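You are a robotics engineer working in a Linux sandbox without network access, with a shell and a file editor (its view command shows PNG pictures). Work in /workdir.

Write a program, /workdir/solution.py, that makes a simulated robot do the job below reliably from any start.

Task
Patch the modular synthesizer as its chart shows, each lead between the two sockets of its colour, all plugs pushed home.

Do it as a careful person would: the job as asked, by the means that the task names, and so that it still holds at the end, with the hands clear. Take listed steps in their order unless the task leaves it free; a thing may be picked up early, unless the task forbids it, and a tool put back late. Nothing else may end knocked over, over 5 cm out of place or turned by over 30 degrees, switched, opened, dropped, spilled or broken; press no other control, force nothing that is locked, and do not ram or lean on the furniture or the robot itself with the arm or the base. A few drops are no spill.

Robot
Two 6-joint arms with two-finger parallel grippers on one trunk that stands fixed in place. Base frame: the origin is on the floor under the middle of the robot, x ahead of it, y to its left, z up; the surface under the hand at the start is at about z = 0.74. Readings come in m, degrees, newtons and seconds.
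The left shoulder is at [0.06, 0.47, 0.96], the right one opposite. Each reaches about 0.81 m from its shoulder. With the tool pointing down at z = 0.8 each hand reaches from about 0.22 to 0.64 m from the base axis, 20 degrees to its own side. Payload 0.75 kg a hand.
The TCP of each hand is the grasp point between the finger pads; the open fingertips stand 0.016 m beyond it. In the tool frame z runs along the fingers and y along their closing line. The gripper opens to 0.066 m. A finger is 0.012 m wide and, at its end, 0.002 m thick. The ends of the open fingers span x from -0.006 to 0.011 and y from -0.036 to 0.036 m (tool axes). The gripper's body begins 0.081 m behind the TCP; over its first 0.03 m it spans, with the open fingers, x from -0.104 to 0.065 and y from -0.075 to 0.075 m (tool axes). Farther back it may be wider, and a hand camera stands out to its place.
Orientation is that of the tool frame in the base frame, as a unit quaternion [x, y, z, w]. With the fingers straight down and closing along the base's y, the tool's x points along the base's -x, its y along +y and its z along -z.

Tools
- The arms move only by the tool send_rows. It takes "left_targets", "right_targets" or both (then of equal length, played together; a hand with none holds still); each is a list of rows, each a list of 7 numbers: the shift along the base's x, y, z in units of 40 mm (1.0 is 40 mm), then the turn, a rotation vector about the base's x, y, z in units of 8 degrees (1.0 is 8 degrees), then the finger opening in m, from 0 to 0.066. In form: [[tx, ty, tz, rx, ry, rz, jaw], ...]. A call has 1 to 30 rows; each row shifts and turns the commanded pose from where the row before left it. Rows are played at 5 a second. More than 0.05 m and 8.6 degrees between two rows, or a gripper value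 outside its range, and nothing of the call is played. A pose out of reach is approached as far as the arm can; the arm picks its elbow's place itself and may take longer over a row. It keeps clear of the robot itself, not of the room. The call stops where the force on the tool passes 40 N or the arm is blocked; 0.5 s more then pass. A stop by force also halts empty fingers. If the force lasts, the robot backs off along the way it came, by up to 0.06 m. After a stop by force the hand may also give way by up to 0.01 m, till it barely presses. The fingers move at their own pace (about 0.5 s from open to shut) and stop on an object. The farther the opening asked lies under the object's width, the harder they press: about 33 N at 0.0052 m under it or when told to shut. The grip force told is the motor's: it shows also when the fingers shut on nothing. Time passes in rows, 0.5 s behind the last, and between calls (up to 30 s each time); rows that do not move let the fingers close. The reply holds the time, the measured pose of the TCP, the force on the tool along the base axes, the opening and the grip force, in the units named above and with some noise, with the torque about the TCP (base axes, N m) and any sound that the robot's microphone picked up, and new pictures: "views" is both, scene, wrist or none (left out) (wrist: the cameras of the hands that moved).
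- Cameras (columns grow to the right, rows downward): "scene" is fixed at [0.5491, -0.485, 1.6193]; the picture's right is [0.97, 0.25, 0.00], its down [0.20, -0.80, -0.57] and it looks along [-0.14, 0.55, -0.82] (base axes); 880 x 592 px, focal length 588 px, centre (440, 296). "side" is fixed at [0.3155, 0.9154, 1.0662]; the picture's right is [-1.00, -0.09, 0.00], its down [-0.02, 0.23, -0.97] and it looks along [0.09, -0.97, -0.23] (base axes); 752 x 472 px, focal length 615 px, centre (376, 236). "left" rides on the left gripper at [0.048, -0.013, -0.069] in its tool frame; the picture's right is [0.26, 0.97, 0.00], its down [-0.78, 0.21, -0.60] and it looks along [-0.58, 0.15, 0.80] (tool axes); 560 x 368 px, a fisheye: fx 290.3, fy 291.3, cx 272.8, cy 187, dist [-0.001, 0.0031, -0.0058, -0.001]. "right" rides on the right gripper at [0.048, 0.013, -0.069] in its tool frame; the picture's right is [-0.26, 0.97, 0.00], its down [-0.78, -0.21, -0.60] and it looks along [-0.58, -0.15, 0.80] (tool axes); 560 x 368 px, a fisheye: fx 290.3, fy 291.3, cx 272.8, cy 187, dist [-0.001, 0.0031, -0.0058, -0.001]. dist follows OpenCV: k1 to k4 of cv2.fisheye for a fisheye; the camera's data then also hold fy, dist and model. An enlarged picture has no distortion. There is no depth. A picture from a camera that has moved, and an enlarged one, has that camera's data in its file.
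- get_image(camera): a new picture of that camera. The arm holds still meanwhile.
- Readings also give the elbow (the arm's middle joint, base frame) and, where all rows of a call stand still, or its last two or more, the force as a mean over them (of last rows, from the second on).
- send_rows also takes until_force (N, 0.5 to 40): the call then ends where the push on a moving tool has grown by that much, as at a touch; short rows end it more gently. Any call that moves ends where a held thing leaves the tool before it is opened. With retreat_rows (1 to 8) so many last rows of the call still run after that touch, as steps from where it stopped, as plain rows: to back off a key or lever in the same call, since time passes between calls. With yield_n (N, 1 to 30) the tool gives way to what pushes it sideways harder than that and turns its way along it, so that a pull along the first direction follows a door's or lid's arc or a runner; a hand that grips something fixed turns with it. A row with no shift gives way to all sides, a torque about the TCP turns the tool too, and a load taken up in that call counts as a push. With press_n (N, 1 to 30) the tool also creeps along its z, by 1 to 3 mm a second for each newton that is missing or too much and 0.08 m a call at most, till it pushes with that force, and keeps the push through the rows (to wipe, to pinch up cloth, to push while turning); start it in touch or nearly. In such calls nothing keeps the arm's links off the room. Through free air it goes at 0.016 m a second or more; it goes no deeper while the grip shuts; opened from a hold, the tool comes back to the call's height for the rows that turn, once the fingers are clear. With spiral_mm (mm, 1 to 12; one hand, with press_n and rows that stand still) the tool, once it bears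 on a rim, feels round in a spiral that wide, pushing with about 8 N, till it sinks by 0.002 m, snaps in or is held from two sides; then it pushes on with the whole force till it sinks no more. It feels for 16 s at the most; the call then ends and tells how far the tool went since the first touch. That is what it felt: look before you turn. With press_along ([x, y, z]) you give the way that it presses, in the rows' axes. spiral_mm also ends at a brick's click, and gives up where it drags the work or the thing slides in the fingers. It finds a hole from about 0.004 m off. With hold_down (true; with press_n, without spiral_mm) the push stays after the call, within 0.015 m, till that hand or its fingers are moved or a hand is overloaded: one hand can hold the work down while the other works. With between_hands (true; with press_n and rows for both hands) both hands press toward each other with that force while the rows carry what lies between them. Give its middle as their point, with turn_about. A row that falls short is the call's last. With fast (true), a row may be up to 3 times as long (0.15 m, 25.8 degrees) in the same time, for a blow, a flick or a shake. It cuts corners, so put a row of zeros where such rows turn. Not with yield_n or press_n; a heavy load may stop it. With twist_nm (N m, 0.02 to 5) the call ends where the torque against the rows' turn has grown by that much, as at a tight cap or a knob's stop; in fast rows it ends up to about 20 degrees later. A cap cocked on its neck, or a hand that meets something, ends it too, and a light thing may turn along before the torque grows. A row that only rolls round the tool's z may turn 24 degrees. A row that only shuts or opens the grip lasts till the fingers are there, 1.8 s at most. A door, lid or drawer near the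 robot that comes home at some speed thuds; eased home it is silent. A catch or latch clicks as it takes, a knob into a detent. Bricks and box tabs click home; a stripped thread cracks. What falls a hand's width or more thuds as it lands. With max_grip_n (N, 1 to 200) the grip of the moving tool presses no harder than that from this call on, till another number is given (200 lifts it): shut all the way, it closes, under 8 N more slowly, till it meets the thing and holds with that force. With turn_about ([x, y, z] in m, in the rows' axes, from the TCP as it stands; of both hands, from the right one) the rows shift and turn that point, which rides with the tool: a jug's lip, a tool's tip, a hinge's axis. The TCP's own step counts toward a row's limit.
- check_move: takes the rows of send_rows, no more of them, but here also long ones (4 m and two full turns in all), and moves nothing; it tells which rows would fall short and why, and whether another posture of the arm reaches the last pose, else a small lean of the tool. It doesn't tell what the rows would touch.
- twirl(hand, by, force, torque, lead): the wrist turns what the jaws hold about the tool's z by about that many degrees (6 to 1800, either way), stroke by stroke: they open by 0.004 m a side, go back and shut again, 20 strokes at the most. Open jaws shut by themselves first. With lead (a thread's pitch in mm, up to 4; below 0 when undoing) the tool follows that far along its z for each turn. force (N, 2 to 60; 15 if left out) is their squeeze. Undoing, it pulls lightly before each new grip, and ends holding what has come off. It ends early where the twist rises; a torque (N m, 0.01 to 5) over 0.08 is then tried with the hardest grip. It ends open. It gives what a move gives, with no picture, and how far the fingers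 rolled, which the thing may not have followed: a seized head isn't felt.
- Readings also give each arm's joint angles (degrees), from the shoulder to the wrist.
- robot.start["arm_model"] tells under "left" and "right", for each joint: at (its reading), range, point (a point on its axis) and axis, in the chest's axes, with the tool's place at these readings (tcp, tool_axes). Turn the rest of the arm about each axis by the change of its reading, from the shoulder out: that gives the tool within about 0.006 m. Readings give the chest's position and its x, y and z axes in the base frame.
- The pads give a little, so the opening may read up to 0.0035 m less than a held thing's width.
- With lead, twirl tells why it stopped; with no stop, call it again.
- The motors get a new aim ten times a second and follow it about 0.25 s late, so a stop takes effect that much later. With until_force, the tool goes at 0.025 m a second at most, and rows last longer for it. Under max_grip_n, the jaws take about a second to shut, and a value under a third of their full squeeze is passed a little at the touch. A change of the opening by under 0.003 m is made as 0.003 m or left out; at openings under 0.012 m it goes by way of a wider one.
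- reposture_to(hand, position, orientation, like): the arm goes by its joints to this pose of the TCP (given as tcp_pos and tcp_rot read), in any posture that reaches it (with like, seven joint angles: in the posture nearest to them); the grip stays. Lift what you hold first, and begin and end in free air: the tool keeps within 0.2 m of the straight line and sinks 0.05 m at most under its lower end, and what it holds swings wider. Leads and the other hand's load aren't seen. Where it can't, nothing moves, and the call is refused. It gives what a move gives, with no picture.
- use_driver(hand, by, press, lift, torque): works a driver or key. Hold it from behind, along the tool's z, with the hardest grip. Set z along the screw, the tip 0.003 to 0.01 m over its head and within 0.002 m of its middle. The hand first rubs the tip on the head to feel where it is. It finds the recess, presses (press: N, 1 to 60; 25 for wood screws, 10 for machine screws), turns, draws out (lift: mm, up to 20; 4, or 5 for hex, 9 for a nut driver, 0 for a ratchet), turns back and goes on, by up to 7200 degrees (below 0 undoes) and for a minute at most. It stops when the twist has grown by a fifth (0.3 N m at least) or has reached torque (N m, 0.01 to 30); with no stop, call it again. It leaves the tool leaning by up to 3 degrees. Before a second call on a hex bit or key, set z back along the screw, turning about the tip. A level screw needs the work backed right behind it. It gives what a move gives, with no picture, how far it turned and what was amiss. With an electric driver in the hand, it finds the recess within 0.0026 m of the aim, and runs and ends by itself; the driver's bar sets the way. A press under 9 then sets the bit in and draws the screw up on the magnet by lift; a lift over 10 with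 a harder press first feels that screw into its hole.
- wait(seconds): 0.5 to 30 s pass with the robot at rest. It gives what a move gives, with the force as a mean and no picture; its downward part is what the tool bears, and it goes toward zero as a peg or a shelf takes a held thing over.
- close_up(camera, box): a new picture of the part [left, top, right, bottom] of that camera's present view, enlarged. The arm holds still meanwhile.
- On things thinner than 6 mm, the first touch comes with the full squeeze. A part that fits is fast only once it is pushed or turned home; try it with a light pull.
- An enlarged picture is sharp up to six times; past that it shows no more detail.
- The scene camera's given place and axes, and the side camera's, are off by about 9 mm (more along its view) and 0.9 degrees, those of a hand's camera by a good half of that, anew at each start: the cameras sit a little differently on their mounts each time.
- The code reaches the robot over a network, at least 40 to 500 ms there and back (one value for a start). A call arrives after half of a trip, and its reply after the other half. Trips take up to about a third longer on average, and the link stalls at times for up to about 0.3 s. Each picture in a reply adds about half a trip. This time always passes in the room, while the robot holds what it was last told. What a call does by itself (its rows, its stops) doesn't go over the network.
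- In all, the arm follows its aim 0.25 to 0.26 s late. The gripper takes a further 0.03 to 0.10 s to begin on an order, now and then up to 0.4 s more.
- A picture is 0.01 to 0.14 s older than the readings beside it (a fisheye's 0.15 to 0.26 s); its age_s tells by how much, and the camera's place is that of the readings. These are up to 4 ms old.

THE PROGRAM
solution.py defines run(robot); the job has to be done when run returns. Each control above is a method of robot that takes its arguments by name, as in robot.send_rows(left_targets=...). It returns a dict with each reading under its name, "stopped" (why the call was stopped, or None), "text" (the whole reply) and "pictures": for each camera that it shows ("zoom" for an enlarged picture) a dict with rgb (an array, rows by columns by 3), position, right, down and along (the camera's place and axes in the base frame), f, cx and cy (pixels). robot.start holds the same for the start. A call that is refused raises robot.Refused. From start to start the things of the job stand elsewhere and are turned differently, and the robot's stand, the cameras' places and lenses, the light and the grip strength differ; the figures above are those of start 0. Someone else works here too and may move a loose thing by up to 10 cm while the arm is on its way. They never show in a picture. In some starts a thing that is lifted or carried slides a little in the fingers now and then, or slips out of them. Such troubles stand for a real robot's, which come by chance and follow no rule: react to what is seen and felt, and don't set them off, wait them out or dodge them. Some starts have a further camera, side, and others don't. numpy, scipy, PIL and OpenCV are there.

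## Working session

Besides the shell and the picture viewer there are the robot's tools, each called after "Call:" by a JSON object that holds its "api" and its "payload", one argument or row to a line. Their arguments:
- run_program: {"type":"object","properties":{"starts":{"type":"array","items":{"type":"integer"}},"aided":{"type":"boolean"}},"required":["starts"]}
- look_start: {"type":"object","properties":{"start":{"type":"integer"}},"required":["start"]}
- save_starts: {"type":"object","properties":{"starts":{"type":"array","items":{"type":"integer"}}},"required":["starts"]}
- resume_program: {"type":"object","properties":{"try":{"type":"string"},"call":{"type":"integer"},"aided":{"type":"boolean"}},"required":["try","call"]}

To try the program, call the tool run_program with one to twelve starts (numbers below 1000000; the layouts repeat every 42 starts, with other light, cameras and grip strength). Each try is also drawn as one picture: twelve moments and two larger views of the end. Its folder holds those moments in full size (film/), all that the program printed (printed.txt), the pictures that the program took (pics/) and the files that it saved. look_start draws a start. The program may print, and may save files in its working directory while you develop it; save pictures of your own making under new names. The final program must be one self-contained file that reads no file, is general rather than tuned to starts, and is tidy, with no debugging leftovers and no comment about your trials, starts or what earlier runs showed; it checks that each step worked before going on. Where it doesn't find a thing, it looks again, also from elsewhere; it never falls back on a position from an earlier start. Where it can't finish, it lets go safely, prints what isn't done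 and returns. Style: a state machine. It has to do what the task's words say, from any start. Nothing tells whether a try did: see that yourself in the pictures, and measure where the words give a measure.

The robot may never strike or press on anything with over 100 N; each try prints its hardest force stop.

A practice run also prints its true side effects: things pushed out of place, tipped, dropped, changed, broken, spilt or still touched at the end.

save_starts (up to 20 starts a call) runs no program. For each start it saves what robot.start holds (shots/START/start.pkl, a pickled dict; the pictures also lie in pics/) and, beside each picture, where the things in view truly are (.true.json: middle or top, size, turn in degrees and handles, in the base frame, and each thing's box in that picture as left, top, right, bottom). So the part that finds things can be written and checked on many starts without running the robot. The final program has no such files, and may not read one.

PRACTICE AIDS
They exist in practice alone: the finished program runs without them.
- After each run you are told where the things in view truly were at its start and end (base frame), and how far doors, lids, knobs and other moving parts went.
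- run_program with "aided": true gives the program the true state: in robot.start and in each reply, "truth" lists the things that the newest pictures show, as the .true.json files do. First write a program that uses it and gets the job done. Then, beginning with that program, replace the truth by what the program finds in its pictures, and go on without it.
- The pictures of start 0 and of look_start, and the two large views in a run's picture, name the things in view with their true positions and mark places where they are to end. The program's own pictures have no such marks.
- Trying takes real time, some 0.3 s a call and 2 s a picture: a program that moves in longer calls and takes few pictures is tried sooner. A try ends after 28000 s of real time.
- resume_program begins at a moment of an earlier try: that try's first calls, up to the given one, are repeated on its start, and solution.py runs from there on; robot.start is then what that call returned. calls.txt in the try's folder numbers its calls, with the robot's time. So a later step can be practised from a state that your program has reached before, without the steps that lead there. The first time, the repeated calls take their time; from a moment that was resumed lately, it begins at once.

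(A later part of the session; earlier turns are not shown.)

```bash
cd /workdir && cat src/k_job.py
```

```text
LEAD_PATIENCE, JOB_PATIENCE = 16, 45  # setbacks after which a lead, or the whole job, is given up


class Job(Worker):
    """The state machine: each state is a method that does one step and returns the next state.

    One hand, the helper, holds a lead up by the pin of one plug. The other, the inserter, catches the hanging
    plug by its barrel and pushes it home, then takes the second plug from the helper and pushes that home.
    """

    def __init__(self, robot):
        super().__init__(robot)
        self.refusal = robot.Refused
        self.surveyed = False
        self.leads = []
        self.proud = []  # sockets whose plugs would not go home
        self.setbacks = 0

    def run(self, state=None):
        state = state or self.calibrate
        while state:
            try:
                state = self.step(state)
            except (Setback, self.refusal) as setback:
                print(f"{state.__name__}: {setback}")
                state = self.recover

    def step(self, state):
        return state()

    def open_sockets(self, lead=None):
        return [socket for socket in (lead or self.lead).sockets if socket not in self.room.seated]

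    def calibrate(self):
        """Find where each hand's camera truly sits, from its view of its own fingertips."""
        self.park(*self.hands)
        for hand in self.hands:
            views = []
            for opening in (OPEN, 0.03):
                self.rig.grip(hand, opening)
                self.rig.wait(0.5)
                views.append((self.rig.picture(hand, (110, 40, 450, 340)), hand.pose, hand.width))
            hand.lens_shift, merit = camera_offset(views)
            hand.gains = white_balance(views[0][0].rgb)
            note("lens", hand.lens_shift * 1e3, f"{merit:.2f}", hand.gains)
            self.rig.grip(hand, OPEN)
        return self.survey

    def survey(self):
        """Look at the panel from several sides: that gives its place and the errors of the joints' readings."""
        target, views = vec(0.43, -0.04, PANEL_Z), []
        panel, count = find_rings(self.rig.overview(target, 0.3))
        note("overview", count, panel.p * 1e3)
        target[:2] = panel.p[:2] if count >= 12 else target[:2]
        for hand in self.hands[::-1]:
            wanted = len(views) + 4
            for turned, tilt, roll in ((0, 15, 0), (-45, 20, 20), (45, 20, -20), (0, 40, 0), (-25, 30, -15), (25, 30, 15), (0, 25, 0)):
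                pose = plan_view(hand, target, 0.26, turned, tilt, roll)
                if pose and len(views) < wanted:
                    self.travel({hand: pose})
                    panel, count = find_rings(self.rig.picture(hand, (40, 0, 520, 280)))
                    note("view", hand.name, turned, tilt, count)
                    if count >= 9 and not views:
                        target = panel.p
                    if count >= 14:
                        views.append((hand, hand.q - hand.offsets, hand.pose.inverse() @ panel))
                        self.room.panel = solve_offsets(views, self.hands)
                        target = self.room.panel.p
            self.park(hand)
            if len(views) < wanted - 2:
                raise Setback(f"the {hand.name} camera does not find the sockets")
        note("survey", self.room.panel.p * 1e3, heading_of(self.room.panel.R[:, 0]), *[np.degrees(h.offsets) for h in self.hands])
        self.surveyed = True
        return self.decide

    def read_chart(self):
        """Read which sockets each colour joins; a reading counts if it finds every colour on just two."""
        target = self.room.panel.p + (0.28, 0.04, 0.04)
        for (distance, part, tilt), hand in itertools.product(((0.38, 0.5, 40), (0.34, 0.2, 45), (0.42, 0.8, 50)), self.hands):
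            pose = plan_view(hand, target, distance, -part * bearing(hand, target), tilt)
            if not pose:
                continue
            self.travel({hand: pose})
            camera = self.rig.picture(hand, (60, 0, 500, 300))
            self.park(hand)
            chart, merit = find_chart(camera, hand.gains, self.room.panel)
            marked = read_dots(camera, chart)
            note("chart", f"{merit:.2f}", chart.p * 1e3, marked)
            if merit > 0.3:
                self.room.chart, target = chart, chart.p
                if "unclear" not in marked and all(len(pair) == 2 for pair in marked.values()):
                    self.leads = [Lead(colour, pair) for colour, pair in marked.items()]
                    return self.decide
        raise Setback("the chart cannot be read")

    def choose_lead(self):
        """Choose the next lead so that the patched cords will be least in the way of those that follow."""
        leads = {lead.pair: lead for lead in self.leads if self.open_sockets(lead) and lead.setbacks < LEAD_PATIENCE}
        if not leads:
            return self.finish
        ways = plan_order(self.room, self.hands, list(leads))
        ways.sort(key=lambda way: way[0] + 2 * leads[way[1]].setbacks + 20 * len(self.open_sockets(leads[way[1]])))
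        lead = self.lead = leads[ways[0][1]]
        lead.ways = {hand: (cost, sockets) for cost, pair, hand, sockets in ways[::-1] if pair == lead.pair}
        seated = [socket for socket in lead.pair if socket in self.room.seated]
        self.planner.anchor = over_socket(self.room.panel, seated[0], 0, 0) if seated else None
        return self.pick

    def decide(self):
        """Choose the next step from what is known and what the hands hold."""
        lead, anchor, holding = self.lead, self.planner.anchor, any(hand.hold for hand in self.hands)
        if self.setbacks >= JOB_PATIENCE:
            return self.lay_down if holding else self.finish
        if lead and lead.standing:
            return self.push_home if lead.inserter.hold or self.rig.snapped else self.regrip
        if not holding:
            return self.survey if not self.surveyed else self.choose_lead if self.leads else self.read_chart
        if lead.setbacks >= LEAD_PATIENCE or not self.surveyed or (lead.streak >= 4 and not anchor):
            return self.lay_down
        helper = self.other(lead.inserter)
        if lead.inserter.hold and (helper.hold or anchor) and self.grip_serves():
            return self.insert
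        return self.hand_back if not helper.hold else self.hand_over if anchor else self.catch

    def best_seating(self, held=None):
        """The least cost of filling the next socket with this grip or any, and the lean and the posture that go with it."""
        anchor = self.planner.anchor
        seating = Seating(self.room, self.lead.inserter, self.open_sockets()[0], held)
        costs = seating.cost(self.room.arches(), anchor and anchor.p)
        best = np.unravel_index(costs.argmin(), costs.shape)
        return costs[best], lean_of(held) if held else LEANS[best[0]], seating.postures[0][best]

    def grip_serves(self):
        hand = self.lead.inserter
        fingertips = hand.held.local(vec(FINGER_X, 0, FINGER_TIP))
        return (hand.hold == "barrel" and 12 < lean_of(hand.held) < 50 and -0.024 < fingertips[2] < -0.0045
                and self.best_seating(hand.held)[0] < self.best_seating()[0] + 10)

    def loose_plugs(self, sight):
        """The plugs that lie on the table or the panel and have not proved decoys, with their merits."""
        found = [entry for floor in (TABLE_Z, PANEL_Z)[:1 + (self.lead.setbacks > 0)] for entry in sight.lying(floor + BARREL_RADIUS)]
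        return [(plug, merit) for plug, merit in found if not self.room.hides(plug.p, sight.eye)
                and self.room.gap(beads(plug.p, plug.ahead(-PLUG_BACK).p, 3, 0.0)) < 0.025]

    def find_lead(self):
        """Look for the lead's loose plugs: where they were last seen, then all round the box and on it."""
        lead, spots = self.lead, [(x, side * 0.25) for x in (-0.11, 0.02, 0.15) for side in (1, -1)]
        spots += [(-0.16, 0), (0, 0), (0.18, 0)] + [(x, side * 0.4) for x in (-0.08, 0.08) for side in (1, -1)]
        places = [self.room.panel.world(vec(x, y, TABLE_Z - PANEL_Z)) for x, y in spots]
        places = [(place, True) for place in ([] if lead.last_seen is None else [lead.last_seen]) + places]
        while places:
            place, roughly = places.pop(0)
            hand = min(self.hands, key=lambda hand: norm(place - hand.arm.shoulder))
            pose = plan_view(hand, place, 0.29, *CHANCE.uniform(-12, 12, 1) * min(lead.setbacks, 3))
            if not pose:
                continue
            hand.jaw = OPEN
            self.park(self.other(hand))
            self.travel({hand: pose})
            camera = self.rig.picture(hand, (40, 0, 520, 300))
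            for other in self.leads:
                if other.last_seen is None and other is not lead:
                    other.last_seen = next((plug.p for plug, _ in self.loose_plugs(Sight(camera, hand, other.colour))), None)
            sight = Sight(camera, hand, lead.colour)
            found = [(plug, merit) for plug, merit in self.loose_plugs(sight) if near_any(plug.p, lead.decoys, 0.03) < 1.5][:2]
            note("lying", *[np.r_[plug.p * 1e3, heading_of(plug.z), merit * 100] for plug, merit in found])
            if found and roughly and norm(found[0][0].p - place) > 0.1:
                places.insert(0, (found[0][0].p, False))
            elif found:
                return sight, found
        lead.decoys = []
        raise Setback(f"the {lead.colour} lead is nowhere to be seen")

    def pick(self):
        """Lift the lead by one plug: the helper takes a pin, or else the inserter a barrel."""
        lead, plans, (sight, found) = self.lead, [], self.find_lead()
        for (plug, merit), hand, part in itertools.product(found, self.hands, ("pin", "barrel")):
            goal, faults, dislike = plan_pick(self.room, sight, hand, plug, part)
            inserter = hand if part == "barrel" else self.other(hand)
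            dislike += 2 * faults + 5 * over(0.8 - merit) + 3 * (part == "barrel") + 4 * near_any(plug.p, lead.decoys, 0.03)
            if faults < 15:
                plans.append((dislike + lead.ways[inserter][0], inserter, hand, part, plug, goal, faults))
        if not plans:
            lead.decoys += [plug.p for plug, _ in found]
            raise Setback(f"the {lead.colour} lead lies out of reach")
        _, lead.inserter, hand, part, plug, goal, faults = min(plans, key=lambda plan: plan[0])
        lead.sockets, lead.last_seen = lead.ways[lead.inserter][1], plug.p
        lead.decoys.append(plug.p)
        note("pick", hand.name, part, faults, "inserter", lead.inserter.name, lead.sockets)
        self.park(self.other(hand))
        hand.jaw = PICK_OPENING[part]
        self.travel({hand: goal.ahead(-0.055)})
        self.take(hand, plug, part, lambda seen: off_the_ground(following(goal, plug, seen), seen, part), (0.055, 0.02))
        lead.streak, lead.decoys, lead.tried = 0, [], []
        self.rig.go(hand, within_reach(hand, hand.pose.shifted(0.05 * UP)))
        if not self.planner.anchor:
            self.rig.go(hand, within_reach(hand, hand.pose.shifted(vec(over(SAFE_X - hand.pose.p[0]), 0, 0.27))), speed=0.7)
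        self.inspect(hand)
        return self.decide

    def hand_back(self):
        """The inserter holds the plug at an angle that does not serve: the helper takes it by the pin."""
        self.pass_plug(self.lead.inserter, self.other(self.lead.inserter))
        return self.decide

    def hand_over(self):
        """The inserter takes the second plug from the helper, at the lean that its socket asks for."""
        self.pass_plug(self.other(self.lead.inserter), self.lead.inserter, self.best_seating()[1])
        return self.decide

    def hang_lead(self):
        """Bring the hands to where the inserter faces the hanging plug; if it holds that plug, it lets it hang."""
        lead, catcher, holder = self.lead, self.lead.inserter, self.other(self.lead.inserter)
        _, lean, onward = self.best_seating()
        hold, plug, faults = plan_catch(self.planner, holder, catcher, lean, onward, lead.tried)
        note("catch", faults, hold.p * 1e3, plug.p * 1e3, heading_of(-plug.R[:, 0]), lean)
        goal = catching(catcher, plug, lean)
        lead.tried.append(goal.ahead(-Arm.HAND).p)
        catcher.jaw = catcher.jaw if catcher.hold else OPEN
        self.travel({catcher: before(goal, plug, 0.1), holder: hold}, 0.6)
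        if catcher.hold:
            self.rig.go(catcher, before(goal, plug, 0.025))
            catcher.hold = None
            self.rig.grip(catcher, OPEN)
            self.rig.go(catcher, before(goal, plug, 0.1))
        return plug, goal

    def catch(self):
        """The inserter takes the hanging plug by its barrel, at the lean that its socket asks for."""
        hand, (expected, goal) = self.lead.inserter, self.hang_lead()

        def aim(seen):
            """The hand keeps its cant to the upright cord, however the plug itself tilts to the side."""
            across, spot = expected.R[:, 1], GRIP_SPOT["barrel"]
            return following(goal, expected, plug_pose(seen.ahead(spot).p, seen.z - (seen.z @ across) * across).ahead(-spot))

        self.rig.wait(4)
        plug, merit = self.see(hand, expected, 0.06, 0.05, 30)
        note("hanging off by", (plug.p - expected.p) * 1e3, plug.z, f"{merit:.2f}")
        if merit < SEEN:
            raise Setback("the hanging plug cannot be seen")
        self.rig.go(hand, before(aim(plug), expected, 0.04))
        self.take(hand, self.watch(hand, plug), "barrel", aim)
        self.rig.go(hand, before(hand.pose, expected, 0.1))
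        self.inspect(hand)
        if not self.grip_serves():
            raise Setback("the plug sits askew in the fingers")
        self.lead.tried = []
        return self.decide

    def lay_down(self):
        """Put the lead down, to begin afresh with it or to leave it."""
        if all(hand.hold for hand in self.hands):
            with contextlib.suppress(Setback):
                self.hang_lead()
        hand, *others = sorted((hand for hand in self.hands if hand.hold), key=lambda hand: hand is self.lead.inserter)
        with contextlib.suppress(Setback):
            for other in others:
                self.let_go(other)
            self.park(self.other(hand))
            if not self.planner.anchor:
                spot = vec(0.4, self.room.panel.p[1] + 0.26 * SIDE[hand.name], TABLE_Z + 0.06)
                high = Pose(spot + 0.28 * UP, tool(bearing(hand, spot), 10))
                beyond = (spot - hanging_spot(high @ hand.held)) * (1, 1, 0) + (0.1, 0, 0)
                self.travel({hand: within_reach(hand, high.shifted(beyond))}, 0.6)
                self.rig.go(hand, Pose(spot, high.R), speed=0.6)
            drops = -np.arange(0, 0.3, 0.005)[:, None] * UP
            plug, q = hand.plug.shifted(drops), hand.arm.posture(hand.pose.shifted(drops))
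            gaps = np.minimum(self.room.gap(body(hand, q)), self.room.gap(beads(plug.ahead(PIN_LENGTH).p, plug.ahead(-PLUG_BACK).p, 3, 0.007)))
            self.rig.go(hand, hand.pose.shifted(drops[np.argmax((gaps < 0.008) | (hand.arm.strain(q, 8) > 0))]))
        self.lead.last_seen = hand.plug.p
        self.let_go(hand)
        return self.decide

    def insert(self):
        """Carry the plug to its socket, and down beside it past the other cords; the helper comes along with the other plug."""
        lead, socket, panel = self.lead, self.open_sockets()[0], self.room.panel
        hand, helper, aside = lead.inserter, self.other(lead.inserter), plan_descent(self.room, socket, len(lead.shunned))
        lead.heading, waiting, faults = plan_insertion(self.planner, hand, helper, socket, aside, lead.shunned)
        lead.shunned.append(lead.heading)
        note("insert", socket, faults, "heading", lead.heading, (waiting.p - panel.world(SOCKETS[socket])) * 1e3, "aside", aside * 1e3)
        if not helper.hold:
            self.park(helper)
        hover = over_socket(panel, socket, lead.heading, HOVER).shifted(aside)
        self.travel({hand: hover @ hand.held.inverse()} | ({helper: waiting} if helper.hold else {}), 0.8)
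        self.inspect(hand)
        if not self.grip_serves():
            raise Setback("the plug has shifted in the fingers")
        self.rig.go(hand, hover.ahead(HOVER - PIN_LENGTH - 0.018) @ hand.held.inverse())
        self.rig.snapped = False
        return self.find_hole

    def find_hole(self):
        """Lower the pin onto the socket by sight; where it lands on the rim, lift it and aim again."""
        lead, socket, panel = self.lead, self.open_sockets()[0], self.room.panel
        hand, aside, most_rings = lead.inserter, np.zeros(3), 0

        def aim(height):
            return over_socket(panel, socket, lead.heading, PIN_LENGTH + height).shifted(aside) @ hand.held.inverse()

        for attempt in range(8):
            for height in (0.018, 0.01) if attempt == 0 else (0.01,):
                self.rig.go(hand, hand.pose.shifted(over(aim(0.004).p[2] - hand.pose.p[2]) * UP), aim(height))
                panel, tip, rings = self.sight_socket(hand, panel, socket)
                most_rings = max(most_rings, rings)
            if most_rings < 0.3:
                self.surveyed = bool(self.room.seated) or lead.streak == 0
                raise Setback("the socket cannot be seen")
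            self.rig.go(hand, aim(0.003), aim(-0.005), speed=0.3)
            for _ in range(4):
                above = tip[2]
                panel, tip, _ = self.sight_socket(hand, panel, socket)
                if norm(tip[:2]) > (0.0035 if tip[2] < -0.002 else 0.0017) or tip[2] > above - 0.001:
                    break
                if tip[2] < -0.011:
                    if len(lead.shunned) < 4 and self.cord_at_pin(hand):
                        raise Setback("another cord lies under the plug")
                    lead.standing, lead.streak = panel, 0
                    return self.push_home
                self.rig.go(hand, hand.pose.shifted((-0.016 - tip[2] if tip[2] < -0.003 else -0.005) * UP))
            aside = CHANCE.normal(size=3) * (0.0007, 0.0007, 0) * (attempt > 1)
        raise Setback("the pin does not find the hole")

    def push_home(self):
        """Push the plug that stands in its socket till it is heard to snap home, and let go."""
        lead, hand, socket = self.lead, self.lead.inserter, self.open_sockets()[0]
        spot = lead.standing.world(SOCKETS[socket])
        upright = hand.pose.shifted((spot - hand.plug.ahead(-0.02).p) * (1, 1, 0))
        for force in (17, 21, 24, 27, 30):
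            if not self.rig.snapped and hand.plug.p[2] > spot[2] - 0.004:
                with contextlib.suppress(Blocked):
                    self.rig.push_down(hand, upright.shifted((hand.pose.p - upright.p) * UP), force)
                note("push", force, (hand.plug.p - spot) * 1e3, int(self.rig.snapped))
        self.rig.go(hand, hand.pose)
        self.let_go(hand, 0.03)
        if not self.rig.snapped:
            if lead.streak < 5:
                raise Setback("the plug has not snapped home")
            self.proud.append(socket)
        self.room.seated[socket], lead.standing, lead.shunned, lead.streak = lead.colour, None, [], 0
        self.planner.anchor = over_socket(self.room.panel, socket, 0, 0) if self.open_sockets() else None
        self.climb(hand, -0.1 * hand.pose.z)
        return self.decide

    def regrip(self):
        """Take the plug that stands in its socket by the barrel again."""
        lead, hand = self.lead, self.lead.inserter
        guess = over_socket(lead.standing, self.open_sockets()[0], lead.heading, 0.006)
        plug, merit = self.sight(hand, guess.p, 0.05, guess.p[2] - 0.007).settle(guess, vec(0.0015, 0.0015, 0.006, 2, 2))
        note("standing", (plug.p - guess.p) * 1e3 + 6 * UP, f"{merit:.2f}")
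        if merit < FAINT or lead.streak > 8:
            lead.standing = None
            raise Setback("the plug is no longer in its socket")
        goal = Pose(plug.p, tool(lead.heading)) @ grip_on("barrel", lean_of(hand.held)).inverse()
        self.take(hand, plug, "barrel", functools.partial(following, goal, plug))
        return self.push_home

    def recover(self):
        """Draw back from whatever went wrong, and start again from what the hands hold."""
        self.setbacks += 1
        if self.setbacks > JOB_PATIENCE + 3:
            return self.finish
        if self.lead:
            self.lead.setbacks += 1
            self.lead.streak += 1
        for hand in self.hands:
            with contextlib.suppress(Setback, self.refusal):
                if not hand.hold and hand.jaw < OPEN:
                    self.let_go(hand, 0.03)
                if hand.pose.p[2] < PANEL_Z + HOVER and not (self.lead and self.lead.standing and hand is self.lead.inserter):
                    self.climb(hand, min(PANEL_Z + HOVER + 0.02 - hand.pose.p[2], 0.07) * UP)
        return self.decide

    def finish(self):
        """Take the hands away, and tell what is not done."""
        for hand in self.hands * 2:
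            with contextlib.suppress(Setback, self.refusal):
                if hand.hold:
                    self.let_go(hand)
                self.park(hand)
        undone = [] if self.leads else ["the chart is not read"]
        undone += [f"the {lead.colour} lead is not patched" for lead in self.leads if self.open_sockets(lead)]
        undone += [f"a {self.room.seated[socket]} plug is not home" for socket in self.proud]
        print("Not done: " + "; ".join(undone) if undone else "All leads are patched.")
```

```bash
cd /workdir && cat src/j_work.py src/h_room.py
```

```text
class Lead:
    """A lead of the chart, and how the work on it stands."""

    def __init__(self, colour, pair):
        self.colour, self.pair = colour, tuple(sorted(pair))
        self.sockets = self.pair  # in the order in which they are to be filled
        self.ways = {}  # for each hand as the inserter: the cost and the order of the sockets
        self.inserter = None
        self.last_seen = None
        self.decoys = []  # places where a plug seemed to lie but could not be taken
        self.heading, self.shunned = None, []  # the inserting tool's heading, and those tried at this socket
        self.tried = []  # places at which the plug did not get from one hand to the other
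        self.standing = None  # the panel's pose as the inserter sees it, while a plug stands in its socket
        self.setbacks, self.streak = 0, 0  # in all, and since it was last picked up or a plug went home


class Worker:
    """Moving, looking and gripping, as the states of the job use them."""

    def __init__(self, robot):
        self.rig = Rig(robot)
        self.hands = self.rig.hands
        self.room = Room()
        self.planner = Planner(self.hands, self.room)
        self.lead = None

    def other(self, hand):
        return self.hands[self.hands[0] is hand]

    def travel(self, goals, speed=1.0):
        """Bring one or both tools to their poses by a clear route; if one is held back, return the way they came."""
        routes, faults = self.planner.routes({hand: hand.arm.posture(pose) for hand, pose in goals.items()})
        note("travel", faults) if faults > 3 else None
        if faults > 20:
            raise Setback("there is no clear route")
        try:
            self.rig.follow(routes, speed)
            for hand, goal in goals.items():
                if hand.pose.gap(goal)[0] > 0.025:
                    raise Blocked(f"the {hand.name} hand did not arrive")
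        except Blocked:
            reached = {hand: length(hand.arm.forward(route).p - hand.pose.p).argmin() for hand, route in routes.items()}
            self.rig.follow({hand: np.vstack([hand.q, routes[hand][k::-1]]) for hand, k in reached.items()}, 0.6)
            raise

    def park(self, *hands):
        goals = {hand: Pose((0.33, 0.33 * SIDE[hand.name], 1.02), tool(0, 5)) for hand in hands}
        if any(hand.pose.gap(goal)[0] > 0.03 for hand, goal in goals.items()):
            self.travel(goals)

    def sight(self, hand, point, radius, floor=0.0):
        other = self.other(hand)
        return Sight(self.rig.look(hand, point, radius), hand, self.lead.colour, other if other.hold else None, floor)

    def see(self, hand, guess, reach, depth, swing=20):
        """The likeliest plug near a guess and its merit, from a new picture."""
        return self.sight(hand, guess.ahead(-BARREL_LENGTH / 2).p, reach + 0.035).find(guess, reach, depth, swing)

    def see_held(self, hand, holder):
        """The plug in the other hand, however it has turned there."""
        sight, found = self.sight(hand, holder.plug.ahead(-0.005).p, 0.07), []
        for swing in (0, 35, -35, 70, -70, 100, -100):
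            plug, merit = sight.find(holder.pose @ swivelled(holder.held, swing), 0.022, 0.025, 25)
            found.append((merit - 0.1 * (swing != 0), plug))
            if merit > SEEN:
                break
        merit, plug = max(found, key=lambda entry: entry[0])
        if merit < GLIMPSED:
            raise Setback(f"the plug in the {holder.name} hand cannot be seen")
        return plug

    def inspect(self, hand, sight=None):
        """Measure how the held plug sits in the fingers. With no picture given, it may have turned far."""
        sigma, swings = ((0.001, 0.0005, 0.002, 1, 4), [0]) if sight else ((0.002, 0.0007, 0.003, 2, 6), [0, 18, -18, 36, -36])
        sight, found = sight or self.sight(hand, hand.plug.ahead(-0.01).p, 0.045), []
        for swing in swings:
            plug, merit = sight.settle(hand.pose @ swivelled(hand.held, swing), vec(*sigma))
            found.append((merit - 0.09 * (swing != 0), hand.pose.inverse() @ plug))
            if merit > SEEN:
                break
        merit, held = max(found, key=lambda entry: entry[0])
        hand.held = hand.held.toward(plug_pose(held.p, held.z, (0, 1, 0)), ramp(merit, -0.1, 0.15))
        note("held", hand.name, hand.held.p * 1e3, lean_of(hand.held), f"{merit:.2f}", hand.width * 1e3)

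    def watch(self, hand, plug):
        """Wait till a hanging plug has stopped swinging, and tell where it hangs."""
        seen = []
        for _ in range(14):
            found, merit = self.see(hand, plug, 0.025, 0.025)
            if merit < GLIMPSED:
                raise Setback("the hanging plug is out of sight")
            seen = seen[-2:] + [found]
            places = np.array([found.ahead(GRIP_SPOT["barrel"]).p for found in seen])
            plug = plug_pose(places.mean(0), sum(found.z for found in seen)).ahead(-GRIP_SPOT["barrel"])
            note("watch", (places[-1] - places.mean(0)) @ hand.eye.R * 1e3, f"{merit:.2f}")
            if len(seen) == 3 and length(places - places.mean(0)).max() < 0.002:
                break
            self.rig.wait(CHANCE.uniform(3, 5))
        return plug

    def take(self, hand, plug, part, aim, stops=()):
        """Close in on a plug, look by look, and grip that part of it; aim(plug) is the tool's pose for the grip."""
        seen, spot = plug, GRIP_SPOT[part]
        for back in (*stops, 0, 0, 0):
            self.rig.go(hand, aim(plug).ahead(-back))
            found, merit = self.see(hand, seen, 0.01 + back / 4, 0.012 + back / 5)
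            if merit < SEEN and back > 0.03:
                raise Setback(f"the {self.lead.colour} plug is not where it was expected")
            if merit > GLIMPSED:
                seen = found
                plug = seen if back else plug.shifted(seen.ahead(spot).p - plug.ahead(spot).p)
            miss = np.abs(aim(plug).local(hand.pose.p))
            note("take", back * 1e3, aim(plug).local(hand.pose.p) * 1e3, f"{merit:.2f}")
            there = back == 0 and np.all(miss < (0.002, 0.003, 0.0018))
            if there:
                break
        if not there or norm(hand.force) > 22:
            self.rig.go(hand, hand.pose)  # so that the fingers bear on nothing as they shut
        if np.any(miss > (0.005, 0.006, 0.004)):
            raise Setback(f"the {hand.name} hand does not get at the {part}")
        held = hand.pose.inverse() @ seen.ahead(spot)
        self.rig.grip(hand, 0, rows=2)
        low, high = (0.0038, 0.0075) if part == "pin" else (0.0105, 0.0145)
        note("width", hand.width * 1e3)
        if not low < hand.width < high:
            raise Setback(f"the {hand.name} hand missed the {part}")
        hand.hold, hand.held = part, plug_pose(held.p * (1, 0, 1), held.z * (1, 0, 1), (0, 1, 0)).ahead(-spot)

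    def let_go(self, hand, back=0.055):
        hand.hold = None
        self.rig.grip(hand, 0.026)
        self.rig.go(hand, within_reach(hand, hand.pose.ahead(-back)))

    def pass_plug(self, giver, taker, lean=None):
        """Let the taker grip the free part of the plug that the giver holds, and the giver let go."""
        part = "barrel" if giver.hold == "pin" else "pin"
        self.inspect(giver)
        for _ in range(3):
            give, take, faults = plan_pass(self.planner, giver, taker, lean, self.lead.tried)
            if faults > 20 and part == "barrel":
                give, take, faults = plan_pass(self.planner, giver, taker, 80, self.lead.tried)
            self.lead.tried.append(take.ahead(-Arm.HAND).p)
            note("pass", faults, (give @ giver.held).p * 1e3, (give @ giver.held).z)
            if faults > 30:
                raise Setback("there is no room to pass the plug")
            taker.jaw = 0.028
            self.travel({giver: give, taker: take.ahead(-0.055)}, 0.8)
            plug = self.see_held(taker, giver)
            turned = (lean_of(giver.pose.inverse() @ plug) - lean_of(giver.held) + 180) % 360 - 180
            note("seen off by", (plug.p - giver.plug.p) * 1e3, turned)
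            if abs(turned) < 15:
                self.take(taker, plug, part, functools.partial(following, take, give @ giver.held), (0.02,))
                self.lead.tried = []
                self.let_go(giver)
                self.inspect(taker)
                return
            giver.held = swivelled(giver.held, turned)
        raise Setback("the plug keeps turning in the fingers")

    def sight_socket(self, hand, panel, socket):
        """Look at the held plug and the rings around it; returns the panel's pose and the tip's place from the socket."""
        sight = self.sight(hand, hand.plug.p, 0.06, panel.world(SOCKETS[socket])[2] - 0.001)
        self.inspect(hand, sight)
        sight.floor = 0.0
        free = [other for other in SOCKETS if other not in self.room.seated]
        traced, rings = trace_rings(sight, panel, free, [hand.plug], hand.plug.ahead(PIN_LENGTH).p)
        panel = traced if rings > 0.3 else panel
        tip = hand.plug.ahead(PIN_LENGTH).p - panel.world(SOCKETS[socket])
        note("tip", tip * 1e3, "rings", rings, "panel", (panel.world(SOCKETS[socket]) - self.room.panel.world(SOCKETS[socket])) * 1e3)
        return panel, tip, rings

    def cord_at_pin(self, hand):
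        """Whether another lead's cord lies at the held plug's pin, where the barrel would trap it; rings look like a white one."""
        sight = self.sight(hand, hand.plug.p, 0.03)
        patch = plane_points(plug_pose(hand.plug.ahead(0.006).p, sight.eye - hand.plug.p, hand.plug.z), 0.007, 0.005, 0.001)
        note("cord at pin", f"{sight.clutter(patch, 'white').mean():.2f}")
        return sight.clutter(patch, "white").mean() > 0.22

    def climb(self, hand, way):
        """Lift a hand this way from among the cords, step by step; where one catches on it, go back, turn and try again."""
        start = hand.pose
        for twist in (0, 25, -25, 50, -50):
            low = Pose(start.p, rot_z(math.radians(twist)) @ start.R)
            steps = [within_reach(hand, low.shifted(part * way)) for part in np.linspace(0, 1, 2 + int(norm(way) / 0.03))]
            if twist:
                self.rig.go(hand, start, steps[0])
            for step in steps[1:]:
                self.rig.go(hand, step)
                note("climb", twist, (step.p - hand.pose.p) * 1e3) if hand.pose.gap(step)[0] > 0.005 else None
                if hand.pose.gap(step)[0] > 0.01:
                    break
            else:
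                return
        raise Setback(f"the {hand.name} hand is caught in a cord")
CORD_LENGTH, CORD_BEND = 0.25, 0.027
ARCH_HALF, ARCH_HEIGHT = 0.02, 0.135
FINGER_SPHERES, CAMERA_SPHERE = 12, 22


def hand_spheres(name, opening):
    """The gripper as spheres (x, y, z, radius) in the tool frame, the fingers first."""
    spheres = []
    for back, side in itertools.product((0.004, 0.012, 0.022, 0.036, 0.054, 0.075), (1, -1)):
        radius = 0.0045 + 0.22 * back
        spheres.append((FINGER_X, side * (opening / 2 + 0.2 * back), FINGER_TIP - back, radius))
    spheres += [(0, y, -0.1, 0.026) for y in np.linspace(-0.054, 0.054, 5)]
    spheres += [(0, 0, z, 0.038) for z in (-0.135, -0.17, -0.2)]
    spheres += [(-0.087, 0, -0.117, 0.03), (-0.05, 0, -0.125, 0.022), (0.05, -0.013 * SIDE[name], -0.074, 0.019)]
    return np.array(spheres)


def body(hand, q, opening=None):
    """Gripper, forearm and held plug at these joint angles, as sphere centres in the base frame and radii."""
    elbow, wrist, pose = hand.arm.links(q)
    spheres = hand_spheres(hand.name, hand.width if opening is None else opening)
    centres = spheres[:, :3] @ np.swapaxes(pose.R, -1, -2) + pose.p[..., None, :]
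    forearm = elbow[..., None, :] + np.linspace(0, 0.8, 5)[:, None] * (wrist - elbow)[..., None, :]
    return np.concatenate([centres, forearm], -2), np.r_[spheres[:, 3], np.full(5, 0.042)]


def without_fingers(spheres):
    return spheres[0][..., FINGER_SPHERES:, :], spheres[1][FINGER_SPHERES:]


def beads(start, end, count, radius):
    """A row of spheres between two points."""
    return start[..., None, :] + np.linspace(0, 1, count)[:, None] * (end - start)[..., None, :], np.full(count, radius)


def hanging_spot(plug):
    """About where the front of the other plug's barrel hangs when only this one is held."""
    half_bend = np.arccos(np.clip(plug.z[..., 2:], -1, 1)) / 2
    drop = CORD_LENGTH + 0.012 + PLUG_BACK - 2 * CORD_BEND * (1 - np.cos(half_bend))
    return plug.ahead(-PLUG_BACK).p - 2 * CORD_BEND * np.sin(half_bend) * unit(plug.z * (1, 1, 0)) - drop * UP


def cord_end(plug):
    """The point behind a plug from which its cord can go any way."""
    return plug.ahead(-PLUG_BACK - CORD_BEND).p


def cord_slack(one, another):
    return CORD_LENGTH - 2 * CORD_BEND - length(cord_end(one) - cord_end(another))


def wrapping(plug, far_end):
    """Millimetres by which the cord's far end lies where the cord would double back round a plug held by its barrel."""
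    x, y, z = np.moveaxis(((far_end - plug.p)[..., None, :] @ plug.R)[..., 0, :], -1, 0)
    return 1000 * over(np.minimum(z + 0.04, x + 0.04 - 0.6 * np.abs(y)))


def drooping(plug):
    """Faults of a plug from which its lead hangs: if it points down, the cord falls past it and may wind round it."""
    return 30 * over(-0.2 - plug.z[..., 2])


def gap_between(a, b):
    """The least distance between two sets of spheres."""
    squares = (a[0] ** 2).sum(-1)[..., :, None] + (b[0] ** 2).sum(-1)[..., None, :] - 2 * a[0] @ np.swapaxes(b[0], -1, -2)
    return (np.sqrt(over(squares)) - a[1][:, None] - b[1]).min((-1, -2))


def lack(gap, wanted):
    """Millimetres by which a gap falls short."""
    return 1000 * over(wanted - gap)


def fence_gaps(panel, spheres, pairs, half_width, height):
    """Each sphere's distance to the nearest of upright walls that stand on the panel between pairs of sockets."""
    points = panel.local(spheres[0])
    starts, ends = (np.array([SOCKETS[pair[k]][:2] for pair in pairs]) for k in (0, 1))
    flat, chords = points[..., :2], ends - starts
    ahead, spans = flat @ chords.T - (starts * chords).sum(1), (chords ** 2).sum(1) + 1e-12
    along = np.clip(ahead / spans, 0, 1)
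    squares = ((starts ** 2).sum(1) - 2 * flat @ starts.T + along * (along * spans - 2 * ahead)).min(-1) + (flat ** 2).sum(-1)
    return box_gaps(np.stack([np.sqrt(over(squares)) - half_width, points[..., 2] - height], -1)) - spheres[1]


def box_gaps(beyond):
    """Signed distance to a box from how far a point lies beyond its faces along each axis."""
    return length(over(beyond)) - over(-beyond.max(-1))


class Room:
    """What the hands keep clear of: the furniture, the synthesizer, its chart, and the leads that are patched."""

    def __init__(self):
        self.panel = None
        self.chart = None
        self.seated = {}

    def blocks(self):
        """Boxes as (frame, low corner, high corner)."""
        base = Pose(np.zeros(3), np.eye(3))
        blocks = [(base, (-1, -2, 0), (2, 2, TABLE_Z)), (base, (-1, -2, 0), (0.18, 2, 0.835)),
                  (base, (-1, -0.15, 0), (0.09, 0.15, 2))]
        blocks += [(base, (-0.1, y - 0.06, 0), (0.13, y + 0.06, 1.0)) for y in (0.47, -0.47)]
        if self.panel:
            blocks += [(self.panel, (-0.085, -0.152, -0.1), (0.147, 0.152, 0.003)),
                       (self.panel, (0.08, -0.13, 0), (0.112, 0.13, 0.03))]
        return blocks + ([(self.chart, *CHART_BOX)] if self.chart else [])

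    def arches(self):
        """The pairs of sockets over which a cord stands."""
        return [(a, b) for a, b in itertools.combinations(sorted(self.seated), 2) if self.seated[a] == self.seated[b]]

    def gap(self, spheres):
        """The least distance from a set of spheres to the hard things in the room."""
        gaps = []
        for frame, low, high in self.blocks():
            inside = frame.local(spheres[0])
            gaps.append(box_gaps(np.maximum(low - inside, inside - high)) - spheres[1])
        if self.seated:
            gaps.append(fence_gaps(self.panel, spheres, list(zip(self.seated, self.seated)), BARREL_RADIUS, PLUG_BACK))
        return np.min(gaps, axis=(0, -1))

    def hides(self, point, eye):
        """Whether a hard thing lies between the eye and a point."""
        return self.gap(beads(eye, point + 0.01 * unit(eye - point), 60, 0.0)) < -0.004

    def arch_gap(self, spheres):
        """The least distance from a set of spheres to where the patched cords stand."""
        arches = self.arches()
        return fence_gaps(self.panel, spheres, arches, ARCH_HALF, ARCH_HEIGHT).min(-1) if arches else 1.0

    def faults(self, spheres, margin):
        """Millimetres of missing clearance. Cords give way, so those to cords count less; but they may lean far out."""
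        to_cords = self.arch_gap(spheres)
        return lack(self.gap(spheres), margin) + 0.2 * lack(to_cords, margin) + 0.1 * lack(to_cords, 2.5 * margin)


def minimise(cost, low, high, count=600, rounds=6, start=None):
    """Search a box of parameters; cost(rows) gives each row's faults and its dislike. Returns the best row and its faults."""
    low, high = np.array(low, float), np.array(high, float)
    rows = CHANCE.uniform(low, high, (2 * count, len(low)))
    if start is not None:
        rows[0] = start
    for step in range(rounds + 1):
        faults, dislike = cost(rows)
        order = np.argsort(faults + dislike)[:count // 20]
        if step == rounds:
            return rows[order[0]], float(faults[order[0]]), float(dislike[order[0]])
        parents = np.repeat(rows[order], 19, axis=0)
        rows = np.vstack([rows[order], parents + CHANCE.normal(size=parents.shape) * (high - low) * 0.1 * 0.6 ** step])
        rows = np.clip(rows, low, high)


class Planner:
    """Finds routes that keep the arms off the room and each other, and the lead slack and free."""

    def __init__(self, hands, room):
        self.hands, self.room = hands, room
        self.anchor = None

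    def faults(self, postures, moving, margin=0.025, plugs_clear=None):
        """Millimetres of missing clearance for arrays of postures of both hands."""
        bodies = {hand: body(hand, q) for hand, q in postures.items()}
        faults = 2 * lack(gap_between(*bodies.values()), margin + 0.005)
        for hand in moving:
            faults = faults + self.room.faults(bodies[hand], margin)
        plugs = {hand: hand.arm.forward(q) @ hand.held for hand, q in postures.items() if hand.hold}
        for hand, plug in plugs.items():
            shape = beads(plug.ahead(PIN_LENGTH).p, plug.ahead(-PLUG_BACK).p, 3, 0.007)
            other = next(bodies[other] for other in bodies if other is not hand)
            faults = faults + lack(gap_between(shape, other), 0.015)
            if hand in (plugs_clear or moving):
                faults = faults + self.room.faults(shape, 0.012)
        ends = list(plugs.values()) + ([self.anchor] if self.anchor else [])
        if len(ends) == 2:
            slack = cord_slack(*ends)
            faults = faults + lack(slack, 0.012) + (0.2 * lack(-slack, -0.06) if len(plugs) == 2 else 0)
            faults = faults + sum(0.3 * wrapping(plug, cord_end(end)) for (hand, plug), end in zip(plugs.items(), ends[::-1])
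                                  if hand.hold == "barrel")
            cord = beads(*np.broadcast_arrays(*map(cord_end, ends)), 8, 0.002)
        elif plugs:
            cord = beads(cord_end(ends[0]), hanging_spot(ends[0]) - PIN_LENGTH * UP, 10, 0.01)
            faults = faults + 0.5 * self.room.faults(cord, 0.01) + drooping(ends[0])
        else:
            return faults
        for hand, spheres in bodies.items():
            faults = faults + 0.5 * lack(gap_between(cord, without_fingers(spheres) if hand.hold else spheres), 0 if hand.hold else 0.02)
        return faults

    def routes(self, goals):
        """Joint routes for the hands that have goals: curves bent away from whatever is in the way."""
        t = np.linspace(0, 1, 21)[:, None]
        bends = np.c_[t * (1 - t) ** 2, t ** 2 * (1 - t)] * 6.75

        def curves(rows):
            pulls = rows.reshape(len(rows), len(goals), 2, 6)
            return {hand: hand.q + t * (goal - hand.q) + bends @ pulls[:, k] for k, (hand, goal) in enumerate(goals.items())}

        def cost(rows):
            moving = curves(rows)
            faults = self.faults({hand: moving.get(hand, hand.q) for hand in self.hands}, goals)
            faults = faults + sum(hand.arm.strain(q, margin=8) for hand, q in moving.items())
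            excused = np.maximum(faults[:, :1] * (1 - t.T) ** 3, faults[:, -1:] * t.T ** 3)
            return over(faults - excused).max(1) + over(faults - excused).mean(1), 4 * length(rows)

        best = np.zeros(12 * len(goals))
        faults = cost(best[None])[0][0]
        for span, count, enough in ((0.25, 120, 3), (0.5, 120, 4), (0.8, 240, 12)):
            if faults > enough:
                limit = np.tile(vec(1, 1, 1, 1.5, 1.5, 1.5) * span, 2 * len(goals))
                best, faults, _ = minimise(cost, -limit, limit, count=count, rounds=7, start=best)
        return {hand: curve[0] for hand, curve in curves(best[None]).items()}, faults
```

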